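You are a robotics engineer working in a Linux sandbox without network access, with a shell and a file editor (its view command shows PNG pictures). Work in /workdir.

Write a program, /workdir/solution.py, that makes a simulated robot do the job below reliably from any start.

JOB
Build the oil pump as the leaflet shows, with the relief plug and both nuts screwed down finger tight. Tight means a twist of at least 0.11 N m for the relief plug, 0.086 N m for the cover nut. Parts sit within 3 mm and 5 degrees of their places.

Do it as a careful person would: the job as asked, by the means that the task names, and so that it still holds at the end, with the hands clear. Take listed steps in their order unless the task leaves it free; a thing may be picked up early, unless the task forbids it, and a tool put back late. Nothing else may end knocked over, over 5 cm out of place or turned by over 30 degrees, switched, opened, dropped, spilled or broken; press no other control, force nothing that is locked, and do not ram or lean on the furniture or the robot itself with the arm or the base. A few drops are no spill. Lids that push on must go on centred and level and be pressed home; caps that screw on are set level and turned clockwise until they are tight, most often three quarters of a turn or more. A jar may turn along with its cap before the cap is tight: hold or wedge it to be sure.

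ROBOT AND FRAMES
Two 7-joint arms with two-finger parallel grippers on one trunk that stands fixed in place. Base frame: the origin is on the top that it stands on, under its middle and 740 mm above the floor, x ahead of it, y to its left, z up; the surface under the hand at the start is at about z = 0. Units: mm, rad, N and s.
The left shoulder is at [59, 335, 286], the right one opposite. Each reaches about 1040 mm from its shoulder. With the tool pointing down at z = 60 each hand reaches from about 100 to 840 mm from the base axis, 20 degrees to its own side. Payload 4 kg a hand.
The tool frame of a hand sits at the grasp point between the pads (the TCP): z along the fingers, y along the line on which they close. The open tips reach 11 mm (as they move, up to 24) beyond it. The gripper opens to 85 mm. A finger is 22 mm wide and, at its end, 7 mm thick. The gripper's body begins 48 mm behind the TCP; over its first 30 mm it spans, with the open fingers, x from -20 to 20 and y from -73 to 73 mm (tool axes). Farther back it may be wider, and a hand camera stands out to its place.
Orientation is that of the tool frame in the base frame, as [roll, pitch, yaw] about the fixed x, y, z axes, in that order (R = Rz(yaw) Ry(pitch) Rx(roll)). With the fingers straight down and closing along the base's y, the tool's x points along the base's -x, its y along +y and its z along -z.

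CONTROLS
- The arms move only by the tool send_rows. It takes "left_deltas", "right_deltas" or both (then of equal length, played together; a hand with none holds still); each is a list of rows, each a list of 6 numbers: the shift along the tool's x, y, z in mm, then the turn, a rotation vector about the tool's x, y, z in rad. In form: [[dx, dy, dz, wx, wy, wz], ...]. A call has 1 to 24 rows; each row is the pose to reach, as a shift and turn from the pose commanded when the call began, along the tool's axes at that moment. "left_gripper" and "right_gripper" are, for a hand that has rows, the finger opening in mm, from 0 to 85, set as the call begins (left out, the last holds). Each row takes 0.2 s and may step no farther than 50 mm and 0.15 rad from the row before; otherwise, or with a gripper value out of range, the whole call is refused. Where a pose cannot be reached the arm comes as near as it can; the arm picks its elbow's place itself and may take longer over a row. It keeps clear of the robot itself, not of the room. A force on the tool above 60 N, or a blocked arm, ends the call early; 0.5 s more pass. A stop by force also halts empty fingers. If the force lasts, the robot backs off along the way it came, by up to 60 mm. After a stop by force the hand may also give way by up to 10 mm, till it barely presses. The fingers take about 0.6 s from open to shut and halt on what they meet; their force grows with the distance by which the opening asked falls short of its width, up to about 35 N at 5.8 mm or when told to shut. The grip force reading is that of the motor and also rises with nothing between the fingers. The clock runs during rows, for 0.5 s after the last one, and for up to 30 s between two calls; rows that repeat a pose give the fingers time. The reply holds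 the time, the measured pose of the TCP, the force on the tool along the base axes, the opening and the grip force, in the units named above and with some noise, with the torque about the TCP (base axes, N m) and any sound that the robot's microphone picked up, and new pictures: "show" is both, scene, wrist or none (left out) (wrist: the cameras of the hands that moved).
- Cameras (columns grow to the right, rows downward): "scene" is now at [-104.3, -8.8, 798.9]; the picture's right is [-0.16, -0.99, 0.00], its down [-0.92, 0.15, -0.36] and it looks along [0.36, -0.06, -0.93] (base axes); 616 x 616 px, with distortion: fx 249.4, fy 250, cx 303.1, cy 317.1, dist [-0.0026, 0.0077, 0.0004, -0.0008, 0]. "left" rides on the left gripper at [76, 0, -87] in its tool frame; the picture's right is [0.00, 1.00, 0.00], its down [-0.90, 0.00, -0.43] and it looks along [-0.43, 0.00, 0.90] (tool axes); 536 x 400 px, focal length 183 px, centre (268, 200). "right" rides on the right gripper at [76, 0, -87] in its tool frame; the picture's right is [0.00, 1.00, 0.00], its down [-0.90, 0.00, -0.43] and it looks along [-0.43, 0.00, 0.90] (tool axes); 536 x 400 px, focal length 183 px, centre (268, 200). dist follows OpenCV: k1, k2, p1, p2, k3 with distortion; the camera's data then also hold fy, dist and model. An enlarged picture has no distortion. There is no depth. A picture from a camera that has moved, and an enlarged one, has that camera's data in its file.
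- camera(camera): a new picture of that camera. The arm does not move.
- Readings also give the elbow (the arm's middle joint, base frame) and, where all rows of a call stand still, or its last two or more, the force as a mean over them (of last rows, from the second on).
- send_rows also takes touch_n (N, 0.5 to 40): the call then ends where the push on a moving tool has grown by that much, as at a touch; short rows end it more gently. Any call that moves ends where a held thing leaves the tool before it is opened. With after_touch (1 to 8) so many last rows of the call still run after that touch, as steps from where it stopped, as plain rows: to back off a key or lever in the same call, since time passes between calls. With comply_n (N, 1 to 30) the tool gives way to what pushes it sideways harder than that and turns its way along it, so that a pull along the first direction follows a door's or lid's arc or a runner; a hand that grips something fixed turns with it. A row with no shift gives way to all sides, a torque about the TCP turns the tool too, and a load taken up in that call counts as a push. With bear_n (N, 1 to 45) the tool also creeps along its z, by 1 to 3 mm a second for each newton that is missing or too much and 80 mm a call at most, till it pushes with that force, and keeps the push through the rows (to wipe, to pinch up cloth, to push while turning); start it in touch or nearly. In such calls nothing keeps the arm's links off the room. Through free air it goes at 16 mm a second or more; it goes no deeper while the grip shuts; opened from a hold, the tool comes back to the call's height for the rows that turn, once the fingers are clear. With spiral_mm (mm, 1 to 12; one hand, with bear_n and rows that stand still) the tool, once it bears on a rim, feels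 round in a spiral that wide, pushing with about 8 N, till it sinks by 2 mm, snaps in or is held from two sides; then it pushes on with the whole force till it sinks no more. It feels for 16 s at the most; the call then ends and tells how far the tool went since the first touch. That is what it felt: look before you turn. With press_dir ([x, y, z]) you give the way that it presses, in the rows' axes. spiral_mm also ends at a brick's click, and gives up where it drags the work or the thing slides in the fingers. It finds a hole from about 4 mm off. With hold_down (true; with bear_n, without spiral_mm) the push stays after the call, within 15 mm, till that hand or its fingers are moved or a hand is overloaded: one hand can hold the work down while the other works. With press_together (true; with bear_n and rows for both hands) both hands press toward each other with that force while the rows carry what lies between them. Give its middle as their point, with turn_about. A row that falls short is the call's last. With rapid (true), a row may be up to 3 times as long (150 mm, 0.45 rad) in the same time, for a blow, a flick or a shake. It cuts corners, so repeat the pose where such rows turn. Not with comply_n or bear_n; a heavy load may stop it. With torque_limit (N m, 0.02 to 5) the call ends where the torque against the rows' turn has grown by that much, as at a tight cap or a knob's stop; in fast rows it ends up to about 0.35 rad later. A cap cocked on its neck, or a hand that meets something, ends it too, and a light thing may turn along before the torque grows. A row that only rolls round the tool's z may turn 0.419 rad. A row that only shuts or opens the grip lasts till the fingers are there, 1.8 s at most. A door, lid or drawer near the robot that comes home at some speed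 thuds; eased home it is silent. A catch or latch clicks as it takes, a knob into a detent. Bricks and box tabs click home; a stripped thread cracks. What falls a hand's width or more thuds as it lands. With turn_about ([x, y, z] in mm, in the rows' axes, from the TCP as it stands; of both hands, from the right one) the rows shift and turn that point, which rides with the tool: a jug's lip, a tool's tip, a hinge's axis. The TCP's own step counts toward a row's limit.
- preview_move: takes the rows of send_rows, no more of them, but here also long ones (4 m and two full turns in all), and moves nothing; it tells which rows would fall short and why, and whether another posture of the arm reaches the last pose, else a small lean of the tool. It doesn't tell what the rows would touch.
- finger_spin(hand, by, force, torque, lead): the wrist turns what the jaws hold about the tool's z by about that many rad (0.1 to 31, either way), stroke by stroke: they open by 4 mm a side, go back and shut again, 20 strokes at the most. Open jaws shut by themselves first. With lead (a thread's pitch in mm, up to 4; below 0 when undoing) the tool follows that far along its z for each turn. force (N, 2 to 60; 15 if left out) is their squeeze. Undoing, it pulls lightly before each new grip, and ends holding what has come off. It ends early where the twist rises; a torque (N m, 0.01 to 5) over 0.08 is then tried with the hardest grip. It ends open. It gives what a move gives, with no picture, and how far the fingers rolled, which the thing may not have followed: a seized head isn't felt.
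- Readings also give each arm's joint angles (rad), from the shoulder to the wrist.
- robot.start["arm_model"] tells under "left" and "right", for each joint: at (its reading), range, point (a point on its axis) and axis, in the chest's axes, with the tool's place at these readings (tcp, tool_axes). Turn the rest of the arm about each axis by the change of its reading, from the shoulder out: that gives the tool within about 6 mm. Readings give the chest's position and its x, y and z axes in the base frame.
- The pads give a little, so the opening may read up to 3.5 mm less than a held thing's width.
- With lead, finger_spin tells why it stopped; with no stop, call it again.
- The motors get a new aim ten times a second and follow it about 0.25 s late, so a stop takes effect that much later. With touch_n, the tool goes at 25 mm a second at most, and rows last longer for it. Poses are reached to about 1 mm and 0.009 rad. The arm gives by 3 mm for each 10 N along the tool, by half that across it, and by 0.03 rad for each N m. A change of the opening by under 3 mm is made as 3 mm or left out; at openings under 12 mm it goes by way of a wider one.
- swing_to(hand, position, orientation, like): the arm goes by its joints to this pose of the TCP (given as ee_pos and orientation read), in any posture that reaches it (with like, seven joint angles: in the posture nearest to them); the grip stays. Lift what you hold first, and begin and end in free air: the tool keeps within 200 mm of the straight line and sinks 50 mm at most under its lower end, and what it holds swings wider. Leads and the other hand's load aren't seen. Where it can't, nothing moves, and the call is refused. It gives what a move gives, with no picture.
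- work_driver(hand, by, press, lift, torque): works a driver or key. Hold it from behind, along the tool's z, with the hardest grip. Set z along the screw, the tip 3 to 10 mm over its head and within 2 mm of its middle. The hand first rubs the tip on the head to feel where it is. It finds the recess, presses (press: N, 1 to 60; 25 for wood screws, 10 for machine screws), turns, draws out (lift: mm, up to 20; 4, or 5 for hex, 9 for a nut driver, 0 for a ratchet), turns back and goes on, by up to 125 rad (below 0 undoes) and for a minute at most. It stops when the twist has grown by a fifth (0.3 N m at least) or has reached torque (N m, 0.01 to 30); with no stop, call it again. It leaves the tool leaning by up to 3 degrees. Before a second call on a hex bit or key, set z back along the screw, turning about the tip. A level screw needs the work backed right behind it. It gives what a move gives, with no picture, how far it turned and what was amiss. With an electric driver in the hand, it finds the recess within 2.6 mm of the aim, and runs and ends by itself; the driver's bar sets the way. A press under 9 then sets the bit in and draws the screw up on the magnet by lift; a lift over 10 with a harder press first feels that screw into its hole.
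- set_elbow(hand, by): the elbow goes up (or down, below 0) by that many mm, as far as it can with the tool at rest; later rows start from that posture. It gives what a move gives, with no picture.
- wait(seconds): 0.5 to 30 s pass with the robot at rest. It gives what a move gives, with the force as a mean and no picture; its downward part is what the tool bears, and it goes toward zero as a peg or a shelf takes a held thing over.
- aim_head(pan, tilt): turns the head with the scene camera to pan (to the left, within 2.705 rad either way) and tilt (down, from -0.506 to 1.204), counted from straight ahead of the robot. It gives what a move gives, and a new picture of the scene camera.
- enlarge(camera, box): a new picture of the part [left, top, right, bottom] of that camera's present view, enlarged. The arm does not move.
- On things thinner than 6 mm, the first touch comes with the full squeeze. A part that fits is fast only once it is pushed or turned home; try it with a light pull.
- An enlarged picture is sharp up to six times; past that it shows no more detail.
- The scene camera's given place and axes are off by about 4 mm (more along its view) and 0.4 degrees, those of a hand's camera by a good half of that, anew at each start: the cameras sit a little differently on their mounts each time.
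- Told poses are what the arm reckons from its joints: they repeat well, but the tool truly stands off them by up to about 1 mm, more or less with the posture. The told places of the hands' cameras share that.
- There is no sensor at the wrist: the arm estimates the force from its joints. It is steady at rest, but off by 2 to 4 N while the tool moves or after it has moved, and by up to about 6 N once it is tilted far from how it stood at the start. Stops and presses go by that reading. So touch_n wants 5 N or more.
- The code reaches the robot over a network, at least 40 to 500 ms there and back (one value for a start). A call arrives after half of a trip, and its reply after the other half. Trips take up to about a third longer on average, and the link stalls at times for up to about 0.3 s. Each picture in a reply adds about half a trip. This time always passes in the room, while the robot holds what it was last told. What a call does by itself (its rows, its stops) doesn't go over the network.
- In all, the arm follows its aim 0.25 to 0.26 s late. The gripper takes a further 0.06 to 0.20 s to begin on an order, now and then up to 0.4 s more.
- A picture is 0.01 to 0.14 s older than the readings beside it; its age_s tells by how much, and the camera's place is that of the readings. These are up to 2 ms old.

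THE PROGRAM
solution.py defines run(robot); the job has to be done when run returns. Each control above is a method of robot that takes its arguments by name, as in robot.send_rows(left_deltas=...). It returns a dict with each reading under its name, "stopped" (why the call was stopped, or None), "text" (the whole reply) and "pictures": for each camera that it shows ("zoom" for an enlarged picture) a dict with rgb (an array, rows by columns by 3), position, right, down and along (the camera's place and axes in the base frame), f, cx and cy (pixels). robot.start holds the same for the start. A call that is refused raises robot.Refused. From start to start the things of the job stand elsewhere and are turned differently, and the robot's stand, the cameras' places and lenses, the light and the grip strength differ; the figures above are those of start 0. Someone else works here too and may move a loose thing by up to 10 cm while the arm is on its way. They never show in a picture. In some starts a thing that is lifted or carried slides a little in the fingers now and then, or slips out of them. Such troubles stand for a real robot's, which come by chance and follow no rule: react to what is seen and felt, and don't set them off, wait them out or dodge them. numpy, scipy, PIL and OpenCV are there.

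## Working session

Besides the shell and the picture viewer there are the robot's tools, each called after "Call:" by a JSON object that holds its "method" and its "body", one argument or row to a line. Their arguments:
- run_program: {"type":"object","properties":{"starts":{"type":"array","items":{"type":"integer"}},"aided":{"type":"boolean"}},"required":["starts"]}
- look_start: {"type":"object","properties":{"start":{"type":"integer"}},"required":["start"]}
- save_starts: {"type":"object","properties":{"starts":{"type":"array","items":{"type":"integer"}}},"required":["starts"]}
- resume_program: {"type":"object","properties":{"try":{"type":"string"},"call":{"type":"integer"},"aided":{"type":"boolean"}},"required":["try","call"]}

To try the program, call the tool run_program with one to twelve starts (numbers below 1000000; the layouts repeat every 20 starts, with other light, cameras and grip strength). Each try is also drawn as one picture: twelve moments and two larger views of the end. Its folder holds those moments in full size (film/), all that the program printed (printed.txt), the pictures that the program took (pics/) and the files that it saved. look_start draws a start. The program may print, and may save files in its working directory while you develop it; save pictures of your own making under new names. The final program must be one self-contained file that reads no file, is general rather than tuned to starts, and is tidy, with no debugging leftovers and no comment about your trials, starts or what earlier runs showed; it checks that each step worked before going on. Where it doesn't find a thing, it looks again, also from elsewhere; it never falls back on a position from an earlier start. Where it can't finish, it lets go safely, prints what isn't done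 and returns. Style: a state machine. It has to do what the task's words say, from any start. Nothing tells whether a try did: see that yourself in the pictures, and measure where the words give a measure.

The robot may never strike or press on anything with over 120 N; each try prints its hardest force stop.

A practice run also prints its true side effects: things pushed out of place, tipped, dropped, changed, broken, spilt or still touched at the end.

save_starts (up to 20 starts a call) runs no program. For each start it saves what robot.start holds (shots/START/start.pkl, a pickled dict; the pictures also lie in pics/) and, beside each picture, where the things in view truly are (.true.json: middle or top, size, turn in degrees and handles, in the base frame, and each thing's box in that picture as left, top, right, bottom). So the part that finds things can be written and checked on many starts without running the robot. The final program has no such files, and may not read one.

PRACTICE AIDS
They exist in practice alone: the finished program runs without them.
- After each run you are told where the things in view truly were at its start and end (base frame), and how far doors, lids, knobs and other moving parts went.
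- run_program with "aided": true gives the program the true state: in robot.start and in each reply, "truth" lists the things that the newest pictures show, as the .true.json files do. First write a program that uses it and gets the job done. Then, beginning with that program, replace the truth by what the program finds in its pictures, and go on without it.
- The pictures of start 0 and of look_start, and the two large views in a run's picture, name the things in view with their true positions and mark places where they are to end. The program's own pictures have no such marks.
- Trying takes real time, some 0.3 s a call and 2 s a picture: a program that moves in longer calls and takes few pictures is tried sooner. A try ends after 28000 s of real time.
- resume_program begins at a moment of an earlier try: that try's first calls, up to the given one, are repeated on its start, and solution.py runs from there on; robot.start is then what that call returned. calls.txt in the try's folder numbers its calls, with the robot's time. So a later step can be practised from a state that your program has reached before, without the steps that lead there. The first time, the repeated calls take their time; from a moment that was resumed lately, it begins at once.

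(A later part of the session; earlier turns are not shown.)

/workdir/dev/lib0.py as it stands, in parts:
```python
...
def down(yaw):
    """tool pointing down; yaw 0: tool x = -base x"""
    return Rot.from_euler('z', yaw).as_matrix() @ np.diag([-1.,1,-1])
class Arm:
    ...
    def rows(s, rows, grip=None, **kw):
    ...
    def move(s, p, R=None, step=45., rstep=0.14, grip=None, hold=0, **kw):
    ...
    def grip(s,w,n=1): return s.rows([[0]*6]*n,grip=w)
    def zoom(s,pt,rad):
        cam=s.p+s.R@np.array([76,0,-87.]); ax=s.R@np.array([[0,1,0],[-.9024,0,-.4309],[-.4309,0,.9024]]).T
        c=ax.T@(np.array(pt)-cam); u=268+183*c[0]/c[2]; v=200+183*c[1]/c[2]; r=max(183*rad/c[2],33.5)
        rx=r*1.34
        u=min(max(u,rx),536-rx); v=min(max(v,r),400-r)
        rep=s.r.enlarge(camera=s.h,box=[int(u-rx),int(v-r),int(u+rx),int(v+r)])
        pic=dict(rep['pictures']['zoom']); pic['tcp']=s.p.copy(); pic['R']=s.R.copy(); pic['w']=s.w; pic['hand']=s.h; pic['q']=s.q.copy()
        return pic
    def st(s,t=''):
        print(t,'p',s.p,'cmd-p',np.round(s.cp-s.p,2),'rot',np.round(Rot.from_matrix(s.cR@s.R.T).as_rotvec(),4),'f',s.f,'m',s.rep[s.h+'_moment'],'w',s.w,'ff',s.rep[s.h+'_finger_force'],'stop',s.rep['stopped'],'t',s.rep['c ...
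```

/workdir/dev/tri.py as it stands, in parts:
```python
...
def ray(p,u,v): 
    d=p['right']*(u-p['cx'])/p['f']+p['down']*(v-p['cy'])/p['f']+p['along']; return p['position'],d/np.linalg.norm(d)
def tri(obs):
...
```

View /workdir/dev/v.png

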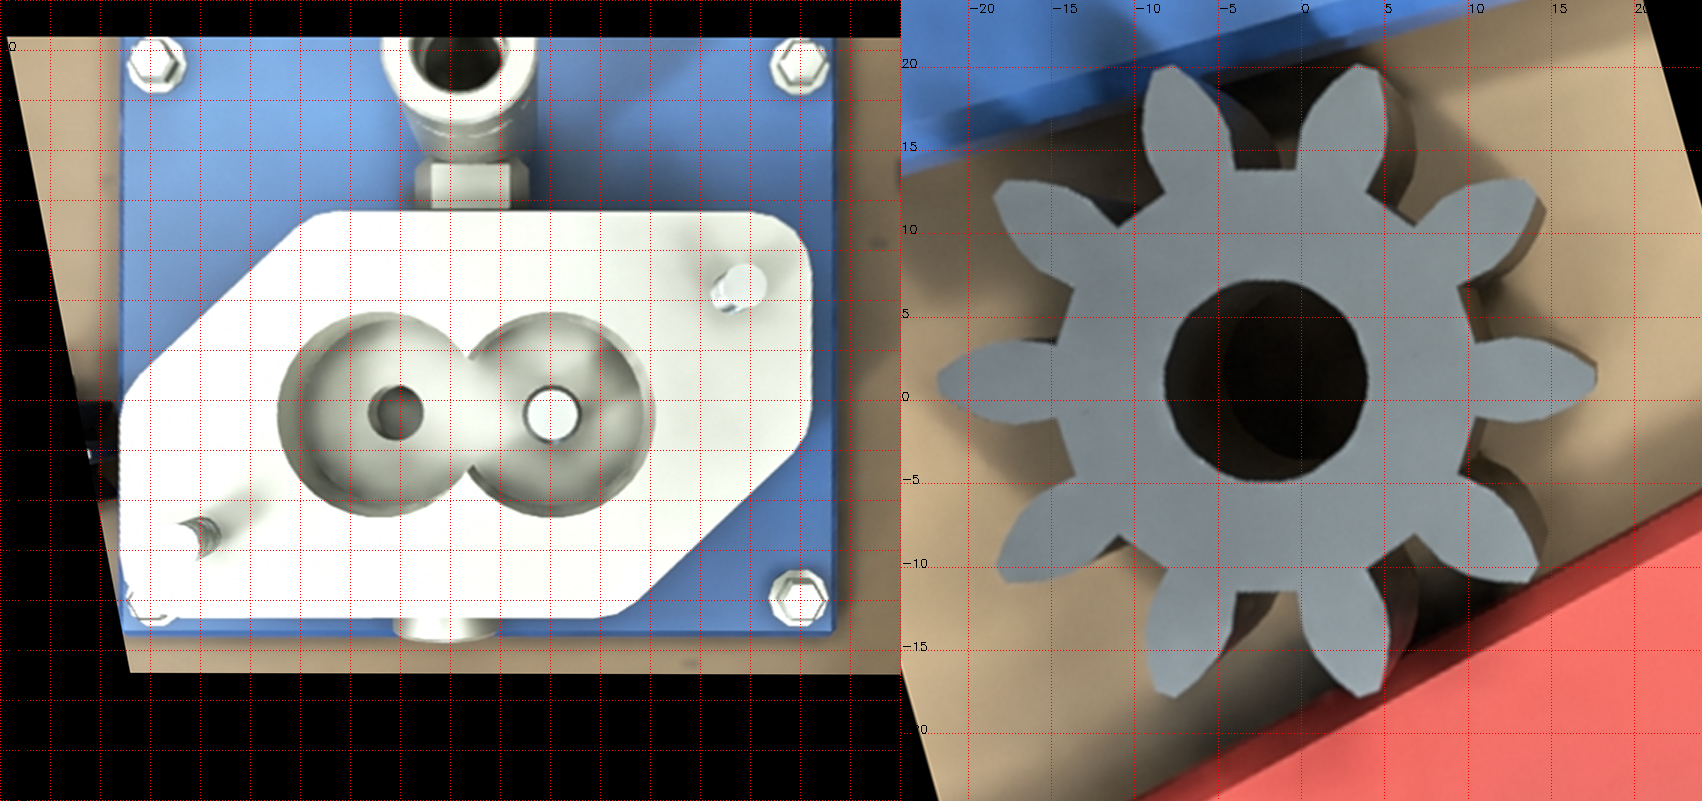

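View /workdir/dev/v2.png

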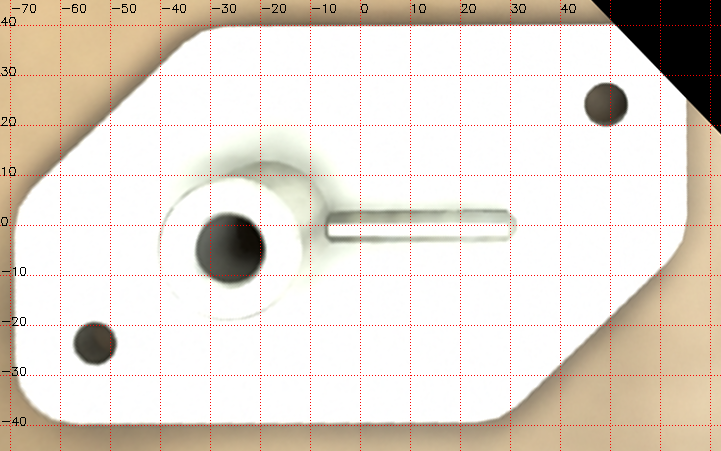

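```bash
cd /workdir; cat > src/00_head.py <<'E'
"""Builds the oil pump: drive gear, idler gear, plunger, spring, plug, cover, two nuts.

Things are found by colour and then measured by fitting their known shapes to the edges in
several pictures. Units are mm, rad and N; a pose is a 4 x 4 matrix.
"""
import itertools
import re
from dataclasses import dataclass, field

import cv2
import numpy as np
from scipy.spatial.transform import Rotation

E
cat > src/10_geom.py <<'E'
# ----------------------------------------------------------------------------- geometry

UP = np.array([0.0, 0.0, 1.0])
TURN = 2 * np.pi


def unit(v):
    v = np.asarray(v, float)
    return v / (np.linalg.norm(v, axis=-1, keepdims=True) + 1e-12)


def rot(vector):
    return cv2.Rodrigues(np.asarray(vector, float))[0]


def rotvec(matrix):
    return Rotation.from_matrix(matrix).as_rotvec()


def pose(position=(0, 0, 0), rotation=None):
    out = np.eye(4)
    out[:3, 3] = position
    if rotation is not None:
        out[:3, :3] = rotation
    return out


def inverse(T):
    return pose(-T[:3, :3].T @ T[:3, 3], T[:3, :3].T)


def apply(T, points):
    return np.asarray(points, float) @ T[:3, :3].T + T[:3, 3]


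def nudge(T, six):
    """T shifted by six[:3] and turned by six[3:] about its origin, in the outer axes."""
    return pose(T[:3, 3] + six[:3], rot(six[3:]) @ T[:3, :3])


def about(point, vector):
    """The motion that turns about a point."""
    R = rot(vector)
    return pose(point - R @ point, R)


def shifted(T, offset):
    return pose(T[:3, 3] + offset, T[:3, :3])


def heading(v):
    return float(np.arctan2(v[1], v[0]))


def level(angle):
    return np.array([np.cos(angle), np.sin(angle), 0.0])


def wrap(angle, period=TURN):
    return (angle + period / 2) % period - period / 2


def angle_between(a, b):
    return float(np.arccos(np.clip(unit(a) @ unit(b), -1, 1)))


def swing(a, b):
    """The shortest turn that takes direction a to direction b, as a rotation vector."""
    return unit(np.cross(a, b)) * angle_between(a, b)


def spread(a, b):
    """Distance in the plane of the bench."""
    return float(np.linalg.norm(np.asarray(a)[:2] - np.asarray(b)[:2]))


E
cat > src/20_shapes.py <<'E'
# ----------------------------------------------------------------------------- shapes

def regular(corners):
    """A regular polygon with its flats at distance 1 and a corner on the x axis."""
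    a = np.arange(corners) * TURN / corners
    return np.c_[np.cos(a), np.sin(a)] / np.cos(np.pi / corners)


def rectangle(half_x, half_y):
    return np.array([[half_x, half_y], [-half_x, half_y], [-half_x, -half_y], [half_x, -half_y]], float)


def rounded(centres, radius):
    points = np.concatenate([np.asarray(c) + radius * regular(48) for c in centres])
    return cv2.convexHull(points.astype(np.float32))[:, 0].astype(float)


def toothed(flank, teeth):
    tooth = np.array([(x, -y) for x, y in flank] + list(flank[::-1]))
    return np.concatenate([tooth @ rot(UP * TURN * k / teeth)[:2, :2].T for k in range(teeth)])


class Prism:
    """An outline (None: the unit circle) drawn up along z through a profile of (z, scale)."""

    def __init__(self, outline, profile, at=(0, 0), hole=False, drawn=True):
        self.round = outline is None
        self.outline = regular(72) * np.cos(np.pi / 72) if self.round else np.asarray(outline, float)
        self.z, self.scale = np.array(profile, float).T
        self.at, self.hole, self.drawn = np.array(at, float), hole, drawn
        dense = np.concatenate([np.linspace(a, b, 40, endpoint=False) for a, b in self.sides()])
        angles = np.arctan2(dense[:, 1], dense[:, 0])
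        self.reach = np.interp(np.linspace(-np.pi, np.pi, 1441), angles, np.hypot(*dense.T), period=TURN)

    def sides(self):
        return zip(self.outline, np.roll(self.outline, -1, 0))

    def contains(self, points):
        out = np.zeros(len(points), bool)
        near = np.flatnonzero((points[:, 2] > self.z[0]) & (points[:, 2] < self.z[-1]))
        x, y = (points[near, :2] - self.at).T
        limit = np.interp(points[near, 2], self.z, self.scale)
        if not self.round:
            limit = limit * self.reach[np.rint((np.arctan2(y, x) + np.pi) * 1440 / TURN).astype(int)]
        out[near] = x * x + y * y < limit * limit
        return out

    def ring(self, level_index):
        xy = self.at + self.outline * self.scale[level_index]
        return np.c_[xy, np.full(len(xy), self.z[level_index])]

    def creases(self, gap):
        """Points and directions along its rings and upright corners."""
        points, along = [], []
        for k in range(len(self.z)):
            ring = self.ring(k)
            step = np.roll(ring, -1, 0) - ring
            ends = np.r_[0, np.cumsum(np.linalg.norm(step, axis=1))]
            count = max(12, int(ends[-1] / gap))
            s = (np.arange(count) + 0.5) * ends[-1] / count
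            i = np.searchsorted(ends, s) - 1
            points.append(ring[i] + unit(step[i]) * (s - ends[i])[:, None])
            along.append(unit(step[i]))
        step = unit(np.roll(self.outline, -1, 0) - self.outline)
        sharp = np.sum(step * np.roll(step, 1, 0), axis=1) < 0.6
        for k in range(len(self.z) - 1):
            for a, b in zip(self.ring(k)[sharp], self.ring(k + 1)[sharp]):
                points.append(line_points(a, b, gap))
                along.append(np.tile(unit(b - a), (len(points[-1]), 1)))
        return np.concatenate(points), np.concatenate(along)

    def limbs(self, eye, gap):
        """Points and directions along the two lines where a round side turns away from the eye."""
        to_eye = eye[:2] - self.at
        points, along = [np.zeros((0, 3))], [np.zeros((0, 3))]
        for k in range(len(self.z) - 1):
            if self.scale[k] >= np.hypot(*to_eye):
                continue
            for side in (-1, 1):
                out = level(heading(to_eye) + side * np.arccos(self.scale[k] / np.hypot(*to_eye)))[:2]
                a, b = (np.r_[self.at + out * self.scale[j], self.z[j]] for j in (k, k + 1))
                points.append(line_points(a, b, gap))
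                along.append(np.tile(unit(b - a), (len(points[-1]), 1)))
        return np.concatenate(points), np.concatenate(along)


def line_points(a, b, gap):
    count = int(np.linalg.norm(b - a) / gap)
    return a + (b - a) * ((np.arange(count) + 0.5) / max(count, 1))[:, None]


class Shape:
    """A rigid thing made of prisms; a later prism adds to or cuts from the earlier ones."""

    def __init__(self, prisms, gap=1.0):
        self.prisms, self.gap = prisms, gap
        points, along = map(np.concatenate, zip(*[p.creases(gap) for p in prisms if p.drawn]))
        a = unit(np.cross(along, [0.31, 0.17, 0.93]))
        b = np.cross(along, a)
        angles = np.arange(24) * TURN / 24
        filled = np.mean([self.contains(points + 0.25 * (a * np.cos(t) + b * np.sin(t))) for t in angles], axis=0)
        keep = (filled > 0.03) & (filled < 0.97) & (abs(filled - 0.5) > 0.06)
        self.points, self.along = points[keep], along[keep]
        self.corners = np.concatenate([p.ring(k) for p in prisms if not p.hole for k in range(len(p.z))])
        self.low, self.high = self.corners.min(0), self.corners.max(0)
        self.middle = (self.low + self.high) / 2
        self.radius = float(np.linalg.norm(self.corners - self.middle, axis=1).max())

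    def contains(self, points):
        out = np.zeros(len(points), bool)
        for prism in self.prisms:
            out[prism.contains(points)] = not prism.hole
        return out

    def hides(self, points, eye):
        """Which points it hides from the eye; all in its own frame."""
        depths = np.geomspace(0.5, 2 * self.radius + np.linalg.norm(points - self.middle, axis=1).max(), 28)
        rays = points[:, None] + unit(eye - points)[:, None] * depths[:, None]
        near = np.all((rays > self.low) & (rays < self.high), axis=2)
        hit = np.zeros(near.shape, bool)
        hit[near] = self.contains(rays[near])
        return hit.any(1)

    def edges(self, eye):
        """The points and directions of the edges that show from the eye; all in its own frame."""
        limbs = [p.limbs(eye, self.gap) for p in self.prisms if p.round and p.drawn and not p.hole]
        points = np.concatenate([self.points] + [p for p, _ in limbs])
        along = np.concatenate([self.along] + [t for _, t in limbs])
        keep = ~self.hides(points + 0.05 * unit(eye - points), eye)
        return points[keep], along[keep]


E
cat > dev/dims.py <<'E'
"""identify dimensions from pictures"""
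import sys,pickle
for f in ('00_head','10_geom','20_shapes'): exec(open(f'src/{f}.py').read())
def camT(p): return pose(p['position'],np.c_[p['right'],p['down'],p['along']])
def prep(p):
    U,_,V=np.linalg.svd(np.c_[p['right'],p['down'],p['along']]); p['T']=pose(p['position'],U@V)
    p['im']=cv2.GaussianBlur(np.sqrt(p['rgb'].astype('f4')*255)*0+p['rgb'].astype('f4'),(0,0),0.8); return p
def proj(p,cal,W):
    C=apply(inverse(p['T']@pose(cal[:3],rot(cal[3:]))),W); return C[:,:2]/C[:,2:]*p['f']+[p['cx']-.5,p['cy']-.5],C[:,2]
def search(p,uv,n,r):
    s=np.arange(-r-1,r+1.01,.5); g=(uv[:,None]+n[:,None]*s[:,None]).astype('f4')
    pr=cv2.remap(p['im'],g[...,0],g[...,1],cv2.INTER_LINEAR,borderMode=cv2.BORDER_REPLICATE)
    d=np.linalg.norm(pr[:,2:]-pr[:,:-2],axis=2); s=s[1:-1]
    pk=(d[:,1:-1]>=d[:,2:])&(d[:,1:-1]>=d[:,:-2]); sc=np.minimum(d[:,1:-1],40)*pk*np.exp(-.5*(s[1:-1]/r*1.5)**2)
    i=sc.argmax(1)+1;k=np.arange(len(i)); a,b,c=d[k,i-1],d[k,i],d[k,i+1]
    off=s[i]+.25*(a-c)/np.minimum(a-2*b+c,-1e-3)
    ok=(b>5)&(sc.max(1)>0)&(uv[:,0]>3)&(uv[:,0]<532)&(uv[:,1]>3)&(uv[:,1]<396)
    return off,ok*np.minimum(b/20,1)
def ident(make,par,free,T,pics,cal,fitcal=False,posefree=(0,1,2,3,4,5),radii=(3,2,1.5,1,.8,.6,.5,.5),perview=False):
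    from scipy.spatial import cKDTree
    par=dict(par); cal=np.array(cal,float)
    for rmm in radii:
        sh=make(par); alts=[]
        for k in free:
            q=dict(par);q[k]+=.03;alts.append(make(q))
        J=[];R=[];Wt=[]
        for vi,p in enumerate(pics):
            eye=apply(inverse(T),(p['T']@pose(cal[:3]))[:3,3]); P,A=sh.edges(eye)
            uv,z=proj(p,cal,apply(T,P)); t=unit(proj(p,cal,apply(T,P+.1*A))[0]-uv); n=np.c_[-t[:,1],t[:,0]]
            off,w=search(p,uv,n,max(1.5,rmm*p['f']/z.mean())); mm=z/p['f']
            cols=[]
            for s2 in alts:
                P2,A2=s2.edges(eye); dd,ii=cKDTree(np.c_[P2,A2]).query(np.c_[P,A]); D=P2[ii]-P; Am=unit(A+A2[ii]); D-=Am*np.sum(D*Am,1)[:,None]; D[np.linalg.norm(D,axis=1)>.07]=0
                cols.append(np.sum((proj(p,cal,apply(T,P+D))[0]-uv)*n,1)/.03)
            for j in posefree:
                e=np.zeros(6);e[j]=1e-4;cols.append(np.sum((proj(p,cal,apply(nudge(T,e),P))[0]-uv)*n,1)/1e-4)
            if fitcal:
                for j in range(6):
                    e=np.zeros(6);e[j]=1e-4;cols.append(np.sum((proj(p,cal+e,apply(T,P))[0]-uv)*n,1)/1e-4)
            if perview:
                for v2 in range(len(pics)):
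                    for j in range(3):
                        e=np.zeros(4*4).reshape(4,4); e[j,3]=1e-4
                        cols.append(np.sum((proj(p,cal,apply(T+e,P))[0]-uv)*n,1)/1e-4*(v2==vi))
            J.append(np.array(cols).T*mm[:,None]);R.append(off*mm);Wt.append(w)
        J=np.vstack(J);R=np.concatenate(R);Wt=np.concatenate(Wt)
        x=np.zeros(J.shape[1]); nf=len(free); npz=len(posefree)
        pri=np.r_[np.full(nf,1.),[1e-3]*npz]; x0=np.zeros(J.shape[1])
        if fitcal: pri=np.r_[pri,[.2]*3,[4e4]*3]; x0[nf+npz:nf+npz+6]=-cal
        if perview: pri=np.r_[pri,[20]*3*len(pics)]
        for it in range(6):
            w=Wt/(1+((R-J@x)/(rmm/4))**2); x=np.linalg.solve((J.T*w)@J+np.diag(pri),(J.T*w)@R+pri*x0)
        for k,v in zip(free,x): par[k]+=v
        e=np.zeros(6);e[list(posefree)]=x[nf:nf+npz];T=nudge(T,e)
        if fitcal: cal=cal+x[nf+npz:nf+npz+6]
        if perview:
            for vi,p in enumerate(pics):
                d=x[-3*len(pics):].reshape(-1,3)[vi]; p['T']=shifted(p['T'],-d); p['sh']=p.get('sh',0)+d
    res=R-J@x
    print('median res',np.median(abs(res[Wt>0])).round(3),'pos',T[:3,3].round(2),'rv',np.degrees(rotvec(T[:3,:3])).round(2),'cal',cal[:3].round(2),np.degrees(cal[3:]).round(2))
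    print({k:round(float(par[k]),2) for k in free})
    if perview: print(np.array([p['sh'] for p in pics]).round(2).tolist())
    return par,T,cal
def draw(p,sh,T,cal,k=2):
    im=cv2.resize(p['rgb'][...,::-1].copy(),None,fx=k,fy=k); eye=apply(inverse(T),(p['T']@pose(cal[:3]))[:3,3]); P,A=sh.edges(eye)
    for u in (proj(p,cal,apply(T,P))[0]+.5)*k-.5: cv2.circle(im,(int(u[0]*8),int(u[1]*8)),8,(255,0,255),-1,cv2.LINE_AA,3)
    return im
E
cat > dev/d1.py <<'E'
exec(open('dev/dims.py').read())
P=[prep(p) for p in pickle.load(open('runs/004_start0/e1.pkl','rb'))[:10]]
def body(q):
    c=[(q['ox'],q['oy']),(q['ox'],q['oy2']),(q['ox2'],-q['oy'])]; c+=[(-a,-b) for a,b in c]
    C=lambda r,z0,z1,at,**k:Prism(None,[(z0,r),(z1,r)],at,**k)
    return Shape([Prism(rectangle(q['px'],q['py']),[(0,1),(q['pz']-1,1),(q['pz'],.988)],(0,q['pyc'])),
      Prism(rounded(c,16),[(q['pz'],1),(q['top'],1)]),
      C(q['rp'],q['floor'],60,(q['g'],0),hole=True),C(q['rp'],q['floor'],60,(-q['g'],0),hole=True),
      C(q['rb'],15,q['floor']+1,(-q['g'],0),hole=True),
      Prism(None,[(q['floor']-1,q['rpin']),(q['zpin']-.8,q['rpin']),(q['zpin'],q['rpin']-.8)],(q['g'],0)),
      C(q['rs'],40,q['zs'],(q['sx'],q['sy'])),C(q['rs'],40,q['zs'],(-q['sx'],-q['sy'])),
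      C(q['rt'],q['pz'],q['zt'],(0,q['ty'])),C(q['rh'],30,q['zt']+1,(0,q['ty']),hole=True)],gap=1.5)
par=dict(ox=52,oy=24,oy2=2,ox2=26,px=85,py=75,pz=12,pyc=18,top=54,rp=20.5,floor=29,g=16.8,rb=6.2,rpin=5.7,zpin=54,rs=4,zs=72,sx=52,sy=24,rt=13,zt=79,ty=64,rh=8)
T=pose([301.3,-71.5,0],rot(UP*-np.pi/2))
cal=np.zeros(6)
par['pz']=12
p2,T,cal=ident(body,par,[],T,P,cal,fitcal=True,radii=(3,3,2,2,1.5))
par,T,cal=ident(body,par,[k for k in par if k!='pz'],T,P,cal,fitcal=True,radii=(4,3,3,2,2,1.5,1,1,.7,.5,.5))
par,T,cal=ident(body,par,[k for k in par if k!='pz'],T,P,cal,fitcal=True,radii=(.7,.5,.5,.4,.4),perview=True)
cv2.imwrite('dev/v.png',np.hstack([draw(P[i],body(par),T,cal,1.6) for i in (3,8)]))
E
time python3 dev/d1.py
```

```text
median res 0.44 pos [ 2.9919e+02 -7.0780e+01  8.0000e-02] rv [ -1.45   1.64 -90.26] cal [ 1.6  -0.65 -0.97] [ 0.22 -0.39  0.1 ]
{}
median res 0.142 pos [300.83 -70.76  -1.62] rv [ 1.100e-01 -5.000e-02 -9.007e+01] cal [ 1.16 -1.56 -1.3 ] [-0.05 -0.18 -0.09]
{'ox': 52.22, 'oy': 24.15, 'oy2': 2.81, 'ox2': 23.7, 'px': 85.22, 'py': 72.0, 'pyc': 18.81, 'top': 57.23, 'rp': 20.42, 'floor': 31.9, 'g': 17.01, 'rb': 6.6, 'rpin': 5.92, 'zpin': 55.72, 'rs': 4.05, 'zs': 72.9, 'sx': 52.05, 'sy': 24.08, 'rt': 13.97, 'zt': 78.91, 'ty': 66.09, 'rh': 5.37}
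median res 0.098 pos [300.77 -70.83  -2.26] rv [ 0.000e+00 -3.000e-02 -9.008e+01] cal [ 1.16 -1.53 -0.73] [ 0.03 -0.2  -0.1 ]
{'ox': 52.19, 'oy': 24.12, 'oy2': 2.84, 'ox2': 23.73, 'px': 85.23, 'py': 72.0, 'pyc': 18.94, 'top': 57.33, 'rp': 20.45, 'floor': 31.8, 'g': 17.02, 'rb': 6.53, 'rpin': 5.95, 'zpin': 55.79, 'rs': 4.04, 'zs': 72.98, 'sx': 52.07, 'sy': 24.08, 'rt': 13.98, 'zt': 79.0, 'ty': 66.07, 'rh': 5.29}
[[-0.21, 0.13, 0.06], [0.15, 0.02, -0.04], [0.02, 0.03, 0.02], [0.03, -0.01, 0.21], [0.08, 0.03, -0.1], [0.19, 0.05, 0.07], [-0.04, -0.13, -0.13], [-0.1, 0.01, 0.0], [0.07, -0.11, -0.11], [-0.2, -0.02, 0.02]]
real	0m40.261s
user	0m41.780s
sys	0m0.197s
```

View /workdir/dev/v.png

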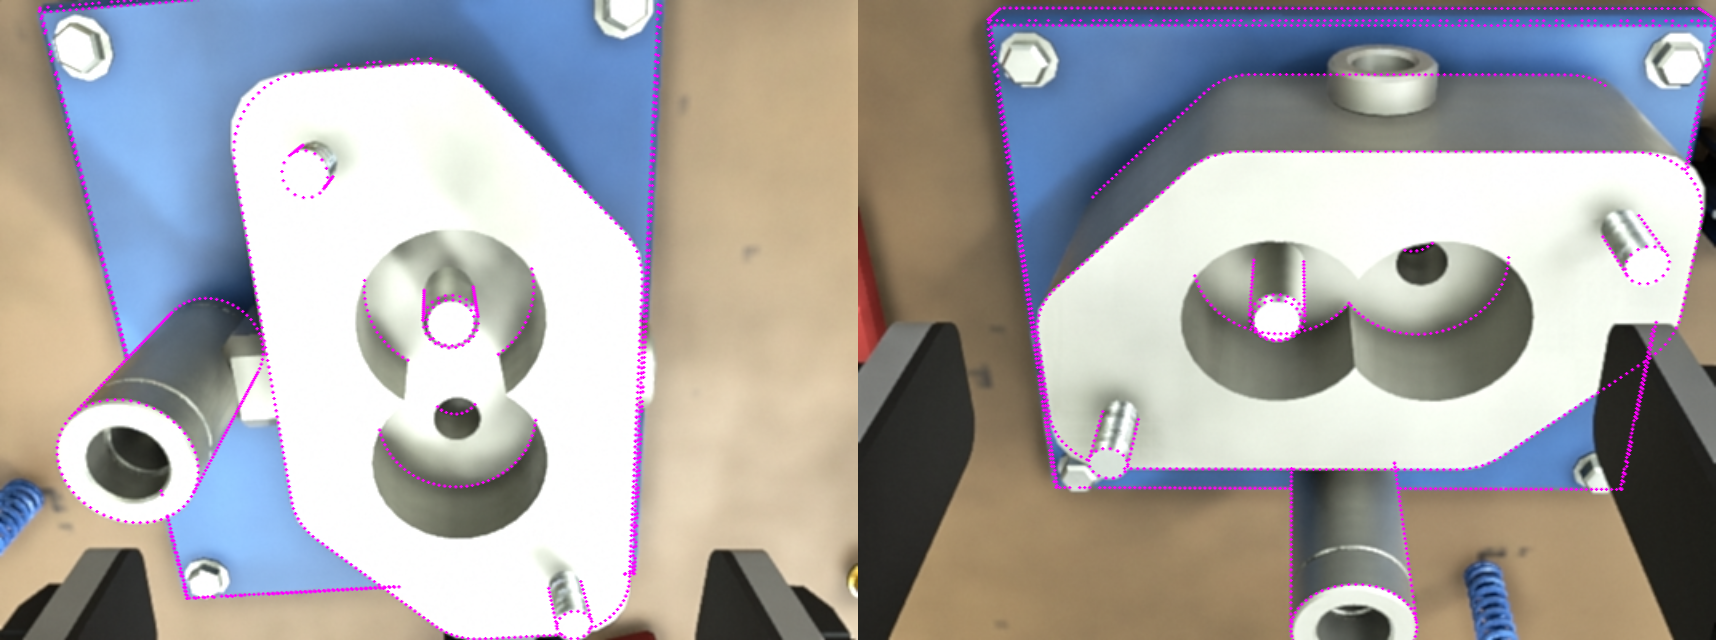

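```bash
cd /workdir; cat > dev/d1.py <<'E'
exec(open('dev/dims.py').read())
P=[prep(p) for p in pickle.load(open('runs/004_start0/e1.pkl','rb'))[:10]]
C=lambda r,z0,z1,at=(0,0),**k:Prism(None,[(z0,r),(z1,r)],at,**k)
def outl(q):
    r=q['r']; c=[(q['ox']-r,q['oy']-r),(q['ox']-r,q['oy2']),(q['ox2'],-q['oy']+r)]; c+=[(-a,-b) for a,b in c]; return rounded(c,r)
def body(q):
    return Shape([Prism(rectangle(q['px'],q['py']),[(q['p0'],1),(q['pz']-1,1),(q['pz'],.988)],(0,q['pyc'])),
      Prism(outl(q),[(q['pz'],1),(q['top'],1)]),
      C(q['rp'],q['floor'],q['top'],(q['g'],0),hole=True),C(q['rp'],q['floor'],q['top'],(-q['g'],0),hole=True),
      C(q['rb'],15,q['floor'],(-q['g'],0),hole=True),
      Prism(None,[(q['floor']-1,q['rpin']),(q['zpin']-.8,q['rpin']),(q['zpin'],q['rpin']-.8)],(q['g'],0)),
      C(q['rs'],40,q['zs'],(q['sx'],q['sy'])),C(q['rs'],40,q['zs'],(-q['sx'],-q['sy'])),
      C(q['rt'],q['pz'],q['zt'],(0,q['ty'])),C(q['rh'],q['zh'],q['zt'],(0,q['ty']),hole=True),C(q['rh2'],30,q['zh'],(0,q['ty']),hole=True)]+
      [Prism(regular(6),[(12,q['rbo']),(q['zbo'],q['rbo'])],(sx*q['bx'],q['pyc']+sy*q['by']),drawn=False) for sx in (-1,1) for sy in(-1,1)],gap=1.5)
par=dict(r=12,ox=68,oy=40,oy2=1,ox2=25,px=85,py=72,p0=0,pz=12,pyc=19,top=57,rp=20.5,floor=32,g=17,rb=6.4,rpin=5.9,zpin=55.7,rs=4,zs=73,sx=52,sy=24,rt=14,zt=79,ty=66,rh=8.3,zh=71,rh2=7.5,rbo=5,zbo=18,bx=76,by=63)
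T=pose([300.8,-70.8,0],rot(UP*-np.pi/2))
cal=np.array([1.16,-1.5,-3,0,-.0035,-.0017])
fix=('top','rbo','zbo','bx','by')
p2,T,cal=ident(body,par,[],T,P,cal,fitcal=True,posefree=(0,1,5),radii=(2,1.5,1,1))
par,T,cal=ident(body,par,[k for k in par if k not in fix],T,P,cal,fitcal=True,posefree=(0,1,5),radii=(2,1.5,1,1,.7,.5,.5,.4,.4),perview=True)
cv2.imwrite('dev/v.png',np.hstack([draw(P[i],body(par),T,cal,1.6) for i in (3,8)]))
Q={k:[prep(p) for p in v] for k,v in pickle.load(open('runs/005_start0/e2.pkl','rb')).items() if k!='hand'}
def gear(q): return toothed([(12.5+q['x0'],q['w0']),(14.2,q['w1']),(15.7,q['w2']),(17.2,q['w3']),(18.6,q['w4']),(q['tip'],q['w5'])],10)
g=dict(x0=0,w0=2.2,w1=2.45,w2=2.45,w3=2.1,w4=1.4,tip=19.9,w5=.45)
def go(name,mk,par,c,yaw,fix=(),radii=(2,1.5,1,1,.7,.5,.4,.3,.3)):
    print(name); T=pose([c[0],c[1],0],rot(UP*np.radians(yaw)))
    _,T,_=ident(mk,par,[],T,Q[name],cal,posefree=(0,1,5),radii=(2,1.5,1))
    par,T,_=ident(mk,par,[k for k in par if k not in fix],T,Q[name],cal,posefree=(0,1,5),radii=radii,perview=True)
    return par,draw(Q[name][0],mk(par),T,cal,1.25)[:,85:585]
ims=[]
pg,im=go('idler',lambda q:Shape([Prism(gear(q),[(q['z0'],1),(q['h'],1)]),C(q['rb'],0,q['h'],hole=True)],.8),dict(g,z0=0,h=25,rb=6.2),(290,37),164);ims.append(im)
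_,im=go('drive',lambda q:Shape([C(q['r'],0,q['z1']),Prism(gear(pg),[(q['z0'],1),(q['h'],1)]),Prism(None,[(q['z1'],q['r']),(q['z2'],q['r2'])]),Prism(regular(6),[(q['z2'],q['a']),(q['z3'],q['a']),(q['z4'],q['a2'])])],.8),dict(r=6,z0=13,h=38,z1=72,z2=73,r2=5,a=4.5,z3=85,z4=86,a2=3.8),(188,187),-170,radii=(4,3,2,1.5,1,.7,.5,.4,.3));ims.append(im)
_,im=go('nut1',lambda q:Shape([C(q['r'],q['z0'],q['z1']),Prism(regular(6),[(q['z1'],q['a']),(q['h'],q['a'])]),C(q['rb'],0,q['h'],hole=True)],.6),dict(r=8.5,z0=0,z1=2,a=6.5,h=12,rb=4.1),(165,30),-73);ims.append(im)
_,im=go('plug',lambda q:Shape([C(q['r'],0,q['z1']),Prism(regular(6),[(q['z1'],q['a']),(q['z2'],q['a']),(q['h'],q['a2'])])],.6),dict(r=8,z1=8,a=11,z2=20,h=21,a2=10),(375,-215),-99,radii=(3,2,1.5,1,.7,.5,.4,.3));ims.append(im)
_,im=go('plunger',lambda q:Shape([Prism(None,[(0,q['r0']),(q['z1'],q['r']),(q['z2'],q['r']),(q['h'],q['r2'])])],.6),dict(r0=6,z1=1,r=7,z2=19,h=20,r2=6),(183,-181),0,fix=('r0',));ims.append(im)
_,im=go('cover',lambda q:Shape([Prism(outl(q),[(0,1),(q['t'],1)]),C(q['rB'],q['t'],q['h'],(-q['g'],0)),C(q['rb'],0,q['h'],(-q['g'],0),hole=True)]+[C(q['rs'],0,q['t'],(s*q['sx'],s*q['sy']),hole=True) for s in(-1,1)],1),dict({k:par[k] for k in('r','ox','oy','oy2','ox2')},t=8,rB=12,h=28,g=17,rb=6.3,rs=4.4,sx=52,sy=24),(540,78),136,radii=(3,2,1.5,1,.7,.5,.4));ims.append(im)
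cv2.imwrite('dev/v2.png',np.vstack([np.hstack(ims[:3]),np.hstack(ims[3:])]))
E
time python3 dev/d1.py
```

```text
median res 0.2 pos [300.75 -70.85   0.  ] rv [ -0.    -0.   -90.08] cal [ 1.33 -0.92 -2.56] [-0.05 -0.25 -0.08]
{}
median res 0.084 pos [300.76 -70.84   0.  ] rv [ -0.    -0.   -90.06] cal [ 1.15 -0.69 -2.49] [ 0.02 -0.19 -0.11]
{'r': 12.62, 'ox': 68.17, 'oy': 40.13, 'oy2': 1.37, 'ox2': 25.05, 'px': 85.22, 'py': 72.0, 'p0': -2.3, 'pz': 11.73, 'pyc': 18.96, 'rp': 20.32, 'floor': 31.84, 'g': 17.02, 'rb': 6.12, 'rpin': 5.94, 'zpin': 55.49, 'rs': 4.03, 'zs': 72.69, 'sx': 52.06, 'sy': 24.07, 'rt': 13.98, 'zt': 78.81, 'ty': 66.03, 'rh': 8.34, 'zh': 68.12, 'rh2': 7.28}
[[-0.21, 0.13, 0.03], [0.14, 0.01, -0.04], [0.02, 0.03, -0.03], [0.02, 0.01, 0.17], [0.07, 0.03, -0.13], [0.18, 0.04, 0.04], [-0.05, -0.11, -0.11], [-0.12, 0.01, 0.04], [0.13, -0.11, -0.15], [-0.19, -0.03, 0.0]]
idler
median res 0.168 pos [290.21  35.99   0.  ] rv [  0.     0.   164.23] cal [ 1.15 -0.69 -2.49] [ 0.02 -0.19 -0.11]
{}
median res 0.037 pos [290.27  35.98   0.  ] rv [  0.     0.   164.25] cal [ 1.15 -0.69 -2.49] [ 0.02 -0.19 -0.11]
{'x0': 0.25, 'w0': 2.25, 'w1': 2.5, 'w2': 2.61, 'w3': 2.23, 'w4': 1.59, 'tip': 19.94, 'w5': 0.62, 'z0': 0.36, 'h': 25.01, 'rb': 6.13}
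[[-0.15, 0.02, -0.02], [-0.02, -0.1, 0.03], [-0.09, 0.12, -0.01], [-0.1, -0.03, -0.0], [0.36, -0.01, -0.0]]
drive
median res 0.16 pos [189.   186.44   0.  ] rv [  -0.     -0.   -169.99] cal [ 1.15 -0.69 -2.49] [ 0.02 -0.19 -0.11]
{}
median res 0.058 pos [188.78 186.5    0.  ] rv [  -0.     -0.   -169.95] cal [ 1.15 -0.69 -2.49] [ 0.02 -0.19 -0.11]
{'r': 5.95, 'z0': 14.37, 'h': 38.96, 'z1': 73.43, 'z2': 71.63, 'r2': 4.99, 'a': 3.92, 'z3': 85.94, 'z4': 85.95, 'a2': 3.94}
[[-0.28, -0.1, 0.05], [0.31, 0.05, -0.05], [-0.22, -0.25, -0.16], [-0.05, 0.12, 0.03], [0.24, 0.17, 0.09]]
nut1
median res 0.309 pos [165.83  29.19   0.  ] rv [  0.     0.   -79.61] cal [ 1.15 -0.69 -2.49] [ 0.02 -0.19 -0.11]
{}
median res 0.049 pos [165.84  29.11   0.  ] rv [  -0.     -0.   -102.82] cal [ 1.15 -0.69 -2.49] [ 0.02 -0.19 -0.11]
{'r': 8.27, 'z0': 0.7, 'z1': 0.69, 'a': 6.58, 'h': 11.8, 'rb': 4.21}
[[0.08, -0.19, 0.02], [-0.06, 0.04, 0.04], [0.02, -0.07, -0.02], [0.1, 0.05, 0.04], [-0.15, 0.17, -0.16]]
plug
median res 0.161 pos [ 375.25 -215.88    0.  ] rv [ -0.    -0.   -98.92] cal [ 1.15 -0.69 -2.49] [ 0.02 -0.19 -0.11]
{}
median res 0.029 pos [ 375.37 -215.91    0.  ] rv [ -0.    -0.   -98.79] cal [ 1.15 -0.69 -2.49] [ 0.02 -0.19 -0.11]
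{'r': 7.92, 'z1': 8.69, 'a': 11.03, 'z2': 19.44, 'h': 20.68, 'a2': 9.95}
[[0.03, -0.17, 0.07], [0.05, 0.21, -0.02], [-0.11, -0.0, -0.05], [0.2, -0.05, 0.05], [-0.18, 0.01, -0.01]]
plunger
median res 0.085 pos [ 183.06 -181.37    0.  ] rv [0.   0.   0.27] cal [ 1.15 -0.69 -2.49] [ 0.02 -0.19 -0.11]
{}
median res 0.034 pos [ 183.08 -181.36    0.  ] rv [0.   0.   8.33] cal [ 1.15 -0.69 -2.49] [ 0.02 -0.19 -0.11]
{'z1': 0.91, 'r': 6.97, 'z2': 18.79, 'h': 19.91, 'r2': 6.03}
[[0.12, 0.05, 0.06], [-0.03, -0.03, -0.02], [0.07, -0.07, 0.07], [-0.07, -0.12, -0.0], [-0.09, 0.18, -0.13]]
cover
median res 0.133 pos [540.37  77.11   0.  ] rv [  0.     0.   136.35] cal [ 1.15 -0.69 -2.49] [ 0.02 -0.19 -0.11]
{}
median res 0.041 pos [543.49  77.37   0.  ] rv [  0.     0.   136.32] cal [ 1.15 -0.69 -2.49] [ 0.02 -0.19 -0.11]
{'r': 13.21, 'ox': 70.83, 'oy': 41.74, 'oy2': 1.46, 'ox2': 25.99, 't': 0.02, 'rB': 13.46, 'h': 20.02, 'g': 17.65, 'rb': 6.55, 'rs': 4.56, 'sx': 54.01, 'sy': 24.93}
[[1.45, -0.44, 0.54], [-0.58, -0.38, 0.57], [-0.77, 1.95, 0.36], [-0.87, -2.45, 0.33], [0.77, 1.32, 0.68]]
real	0m42.591s
user	0m46.442s
sys	0m0.332s
```

View /workdir/dev/v2.png

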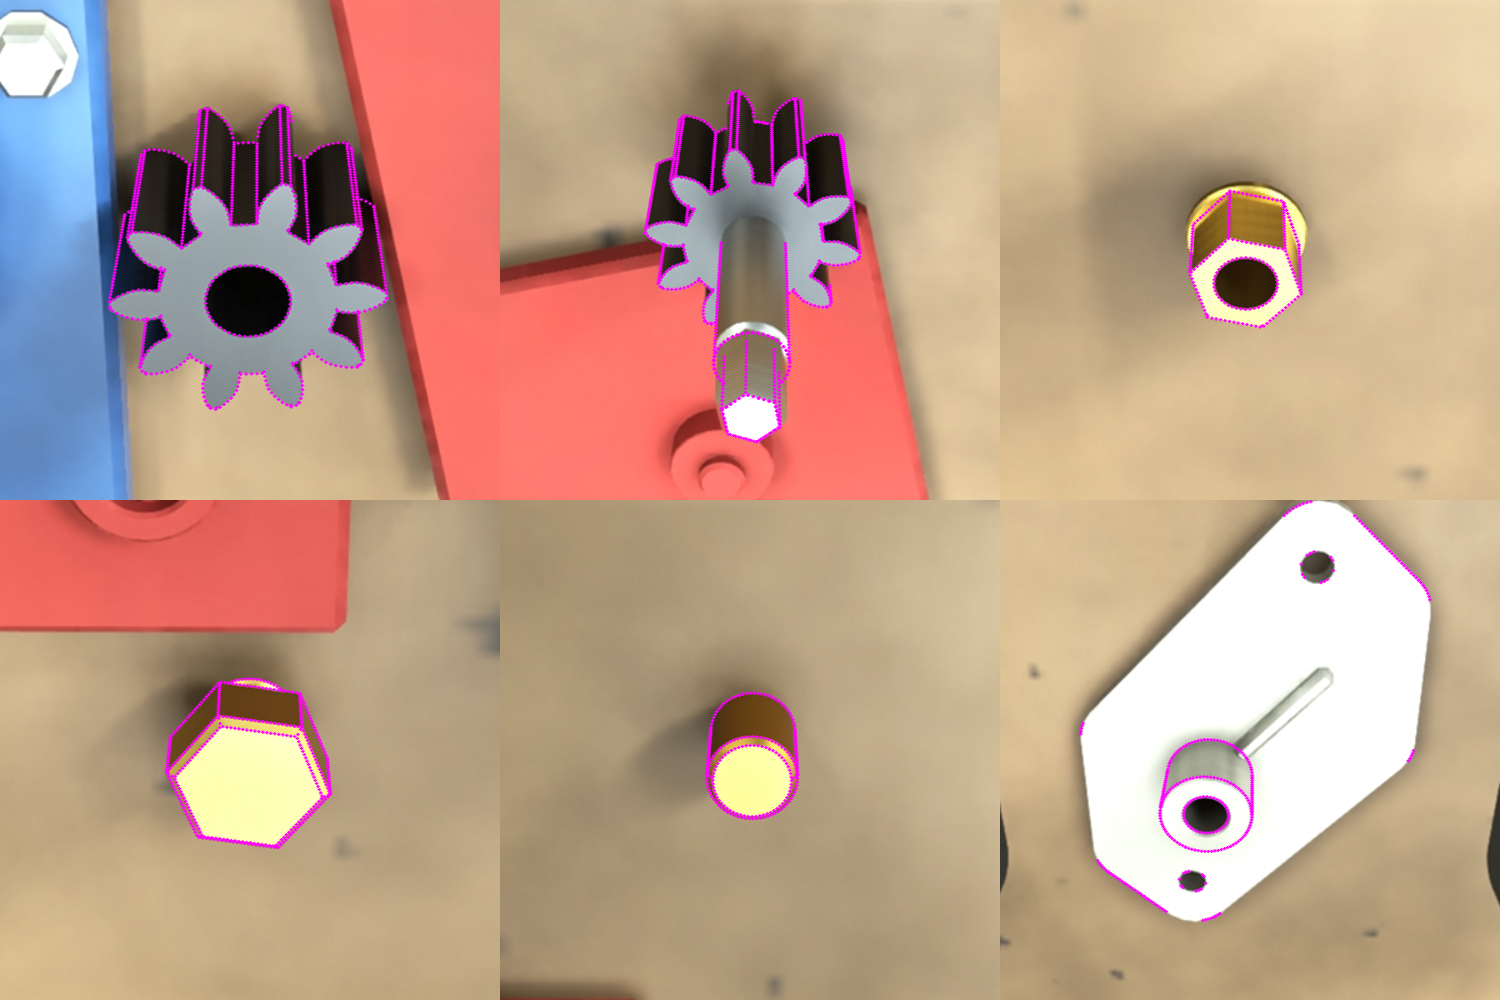

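```bash
cd /workdir
python3 - <<'E'
import sys; sys.path.insert(0,'dev')
from tri import *
H=pickle.load(open('runs/005_start0/e2.pkl','rb'))['hand']
def plane(p,o,ax,az,res=.4):
    g=np.arange(-110,110.1,res);h=np.arange(-150,35.1,res);X,Y=np.meshgrid(g,h)
    W=o+X[...,None]*ax+Y[...,None]*az-p['position']
    zz=W@p['along'];u=W@p['right']/zz*p['f']+p['cx'];v=W@p['down']/zz*p['f']+p['cy']
    im=cv2.remap(p['rgb'][...,::-1].copy(),u.astype('f4'),v.astype('f4'),cv2.INTER_CUBIC)
    im=(255*(im/255.)**.6).astype('u1')
    for x in range(-100,101,20): im[::3,int((x+110)/res)]=(0,0,255);cv2.putText(im,str(x),(int((x+110)/res),455),0,.4,(0,0,0))
    for z in range(-140,31,20): im[int((z+150)/res),::3]=(0,0,255);cv2.putText(im,str(z),(0,int((z+150)/res)),0,.4,(0,0,255))
    return im
cv2.imwrite('dev/v.png',np.hstack([plane(H[0][0],H[0][1],H[0][2][:,0],H[0][2][:,2])]+[plane(h[0],h[1],h[2][:,1],h[2][:,2]) for h in H[1:]]))
print(H[0][0]['position'])
E
cat > dev/e3.py <<'E'
def tip(w): return 24.3-57.15+np.sqrt(57.15**2-(w/2-5.5)**2)
def run(robot):
    a=Arm(robot,'right'); l=Arm(robot,'left')
    l.swing([300,480,330],down(0))
    a.move([305,-85,300],down(0))
    PO=np.array([300.76,-70.84,0]); PR=Rot.from_euler('z',-90.06,degrees=True).as_matrix()
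    def P(x,y,z): return PO+PR@np.array([x,y,z])
    def T(name): 
        r=robot.camera(camera='scene'); print('   TRUTH',[(t['centre'],t['yaw'],t['tilt']) for t in r['truth'] if t['name']==name])
    def pick(c,ztip,w,yaw,open_=14):
        R=down(yaw); a.move([a.cp[0],a.cp[1],190],a.cR); a.move([c[0],c[1],190],R,grip=w+open_)
        p=[c[0],c[1],ztip+tip(w)]; a.move([c[0],c[1],p[2]+25],R); a.move(p,R,step=10,hold=2); a.st('at')
        a.grip(0,2); a.st('gripped'); a.move([c[0],c[1],190],R,step=25); a.st('lifted'); a.zoom(a.p+a.R[:,2]*30,40)
    def insert(p,R,depth,**kw):
        a.move([p[0],p[1],190],R); a.move(p,R,hold=3); a.st('over'); a.zoom(a.p+a.R[:,2]*40,40)
        r=a.rows([[0,0,depth*(i+1)/4,0,0,0] for i in range(4)],touch_n=6); a.st('touch')
        if r['stopped']:
            r=a.rows([[0]*6]*3,bear_n=10,spiral_mm=3); a.st('spiral'); print([x for x in r['text'].split('\n') if not x.startswith(('left','right_','chest','head'))])
        a.zoom(a.p+a.R[:,2]*40,40)
    r=robot.preview_move(right_deltas=[[0,0,0,0,0,3.0],[0,0,0,0,0,-3.0],[-900,0,0,0,0,0]]); print(r)
    # drive gear
    pick((188.8,186.5),52,12,0)
    insert(P(-17,0,18+52+tip(12)+29),down(0),30)
    a.grip(30,2); a.move(a.cp+[0,0,60]); T('drive gear'); a.zoom(P(0,0,57),45)
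    print(a.rep['text'])
E
cat dev/lib0.py dev/e3.py > solution.py
```

```text
[330.4 192.7 507.2]
```

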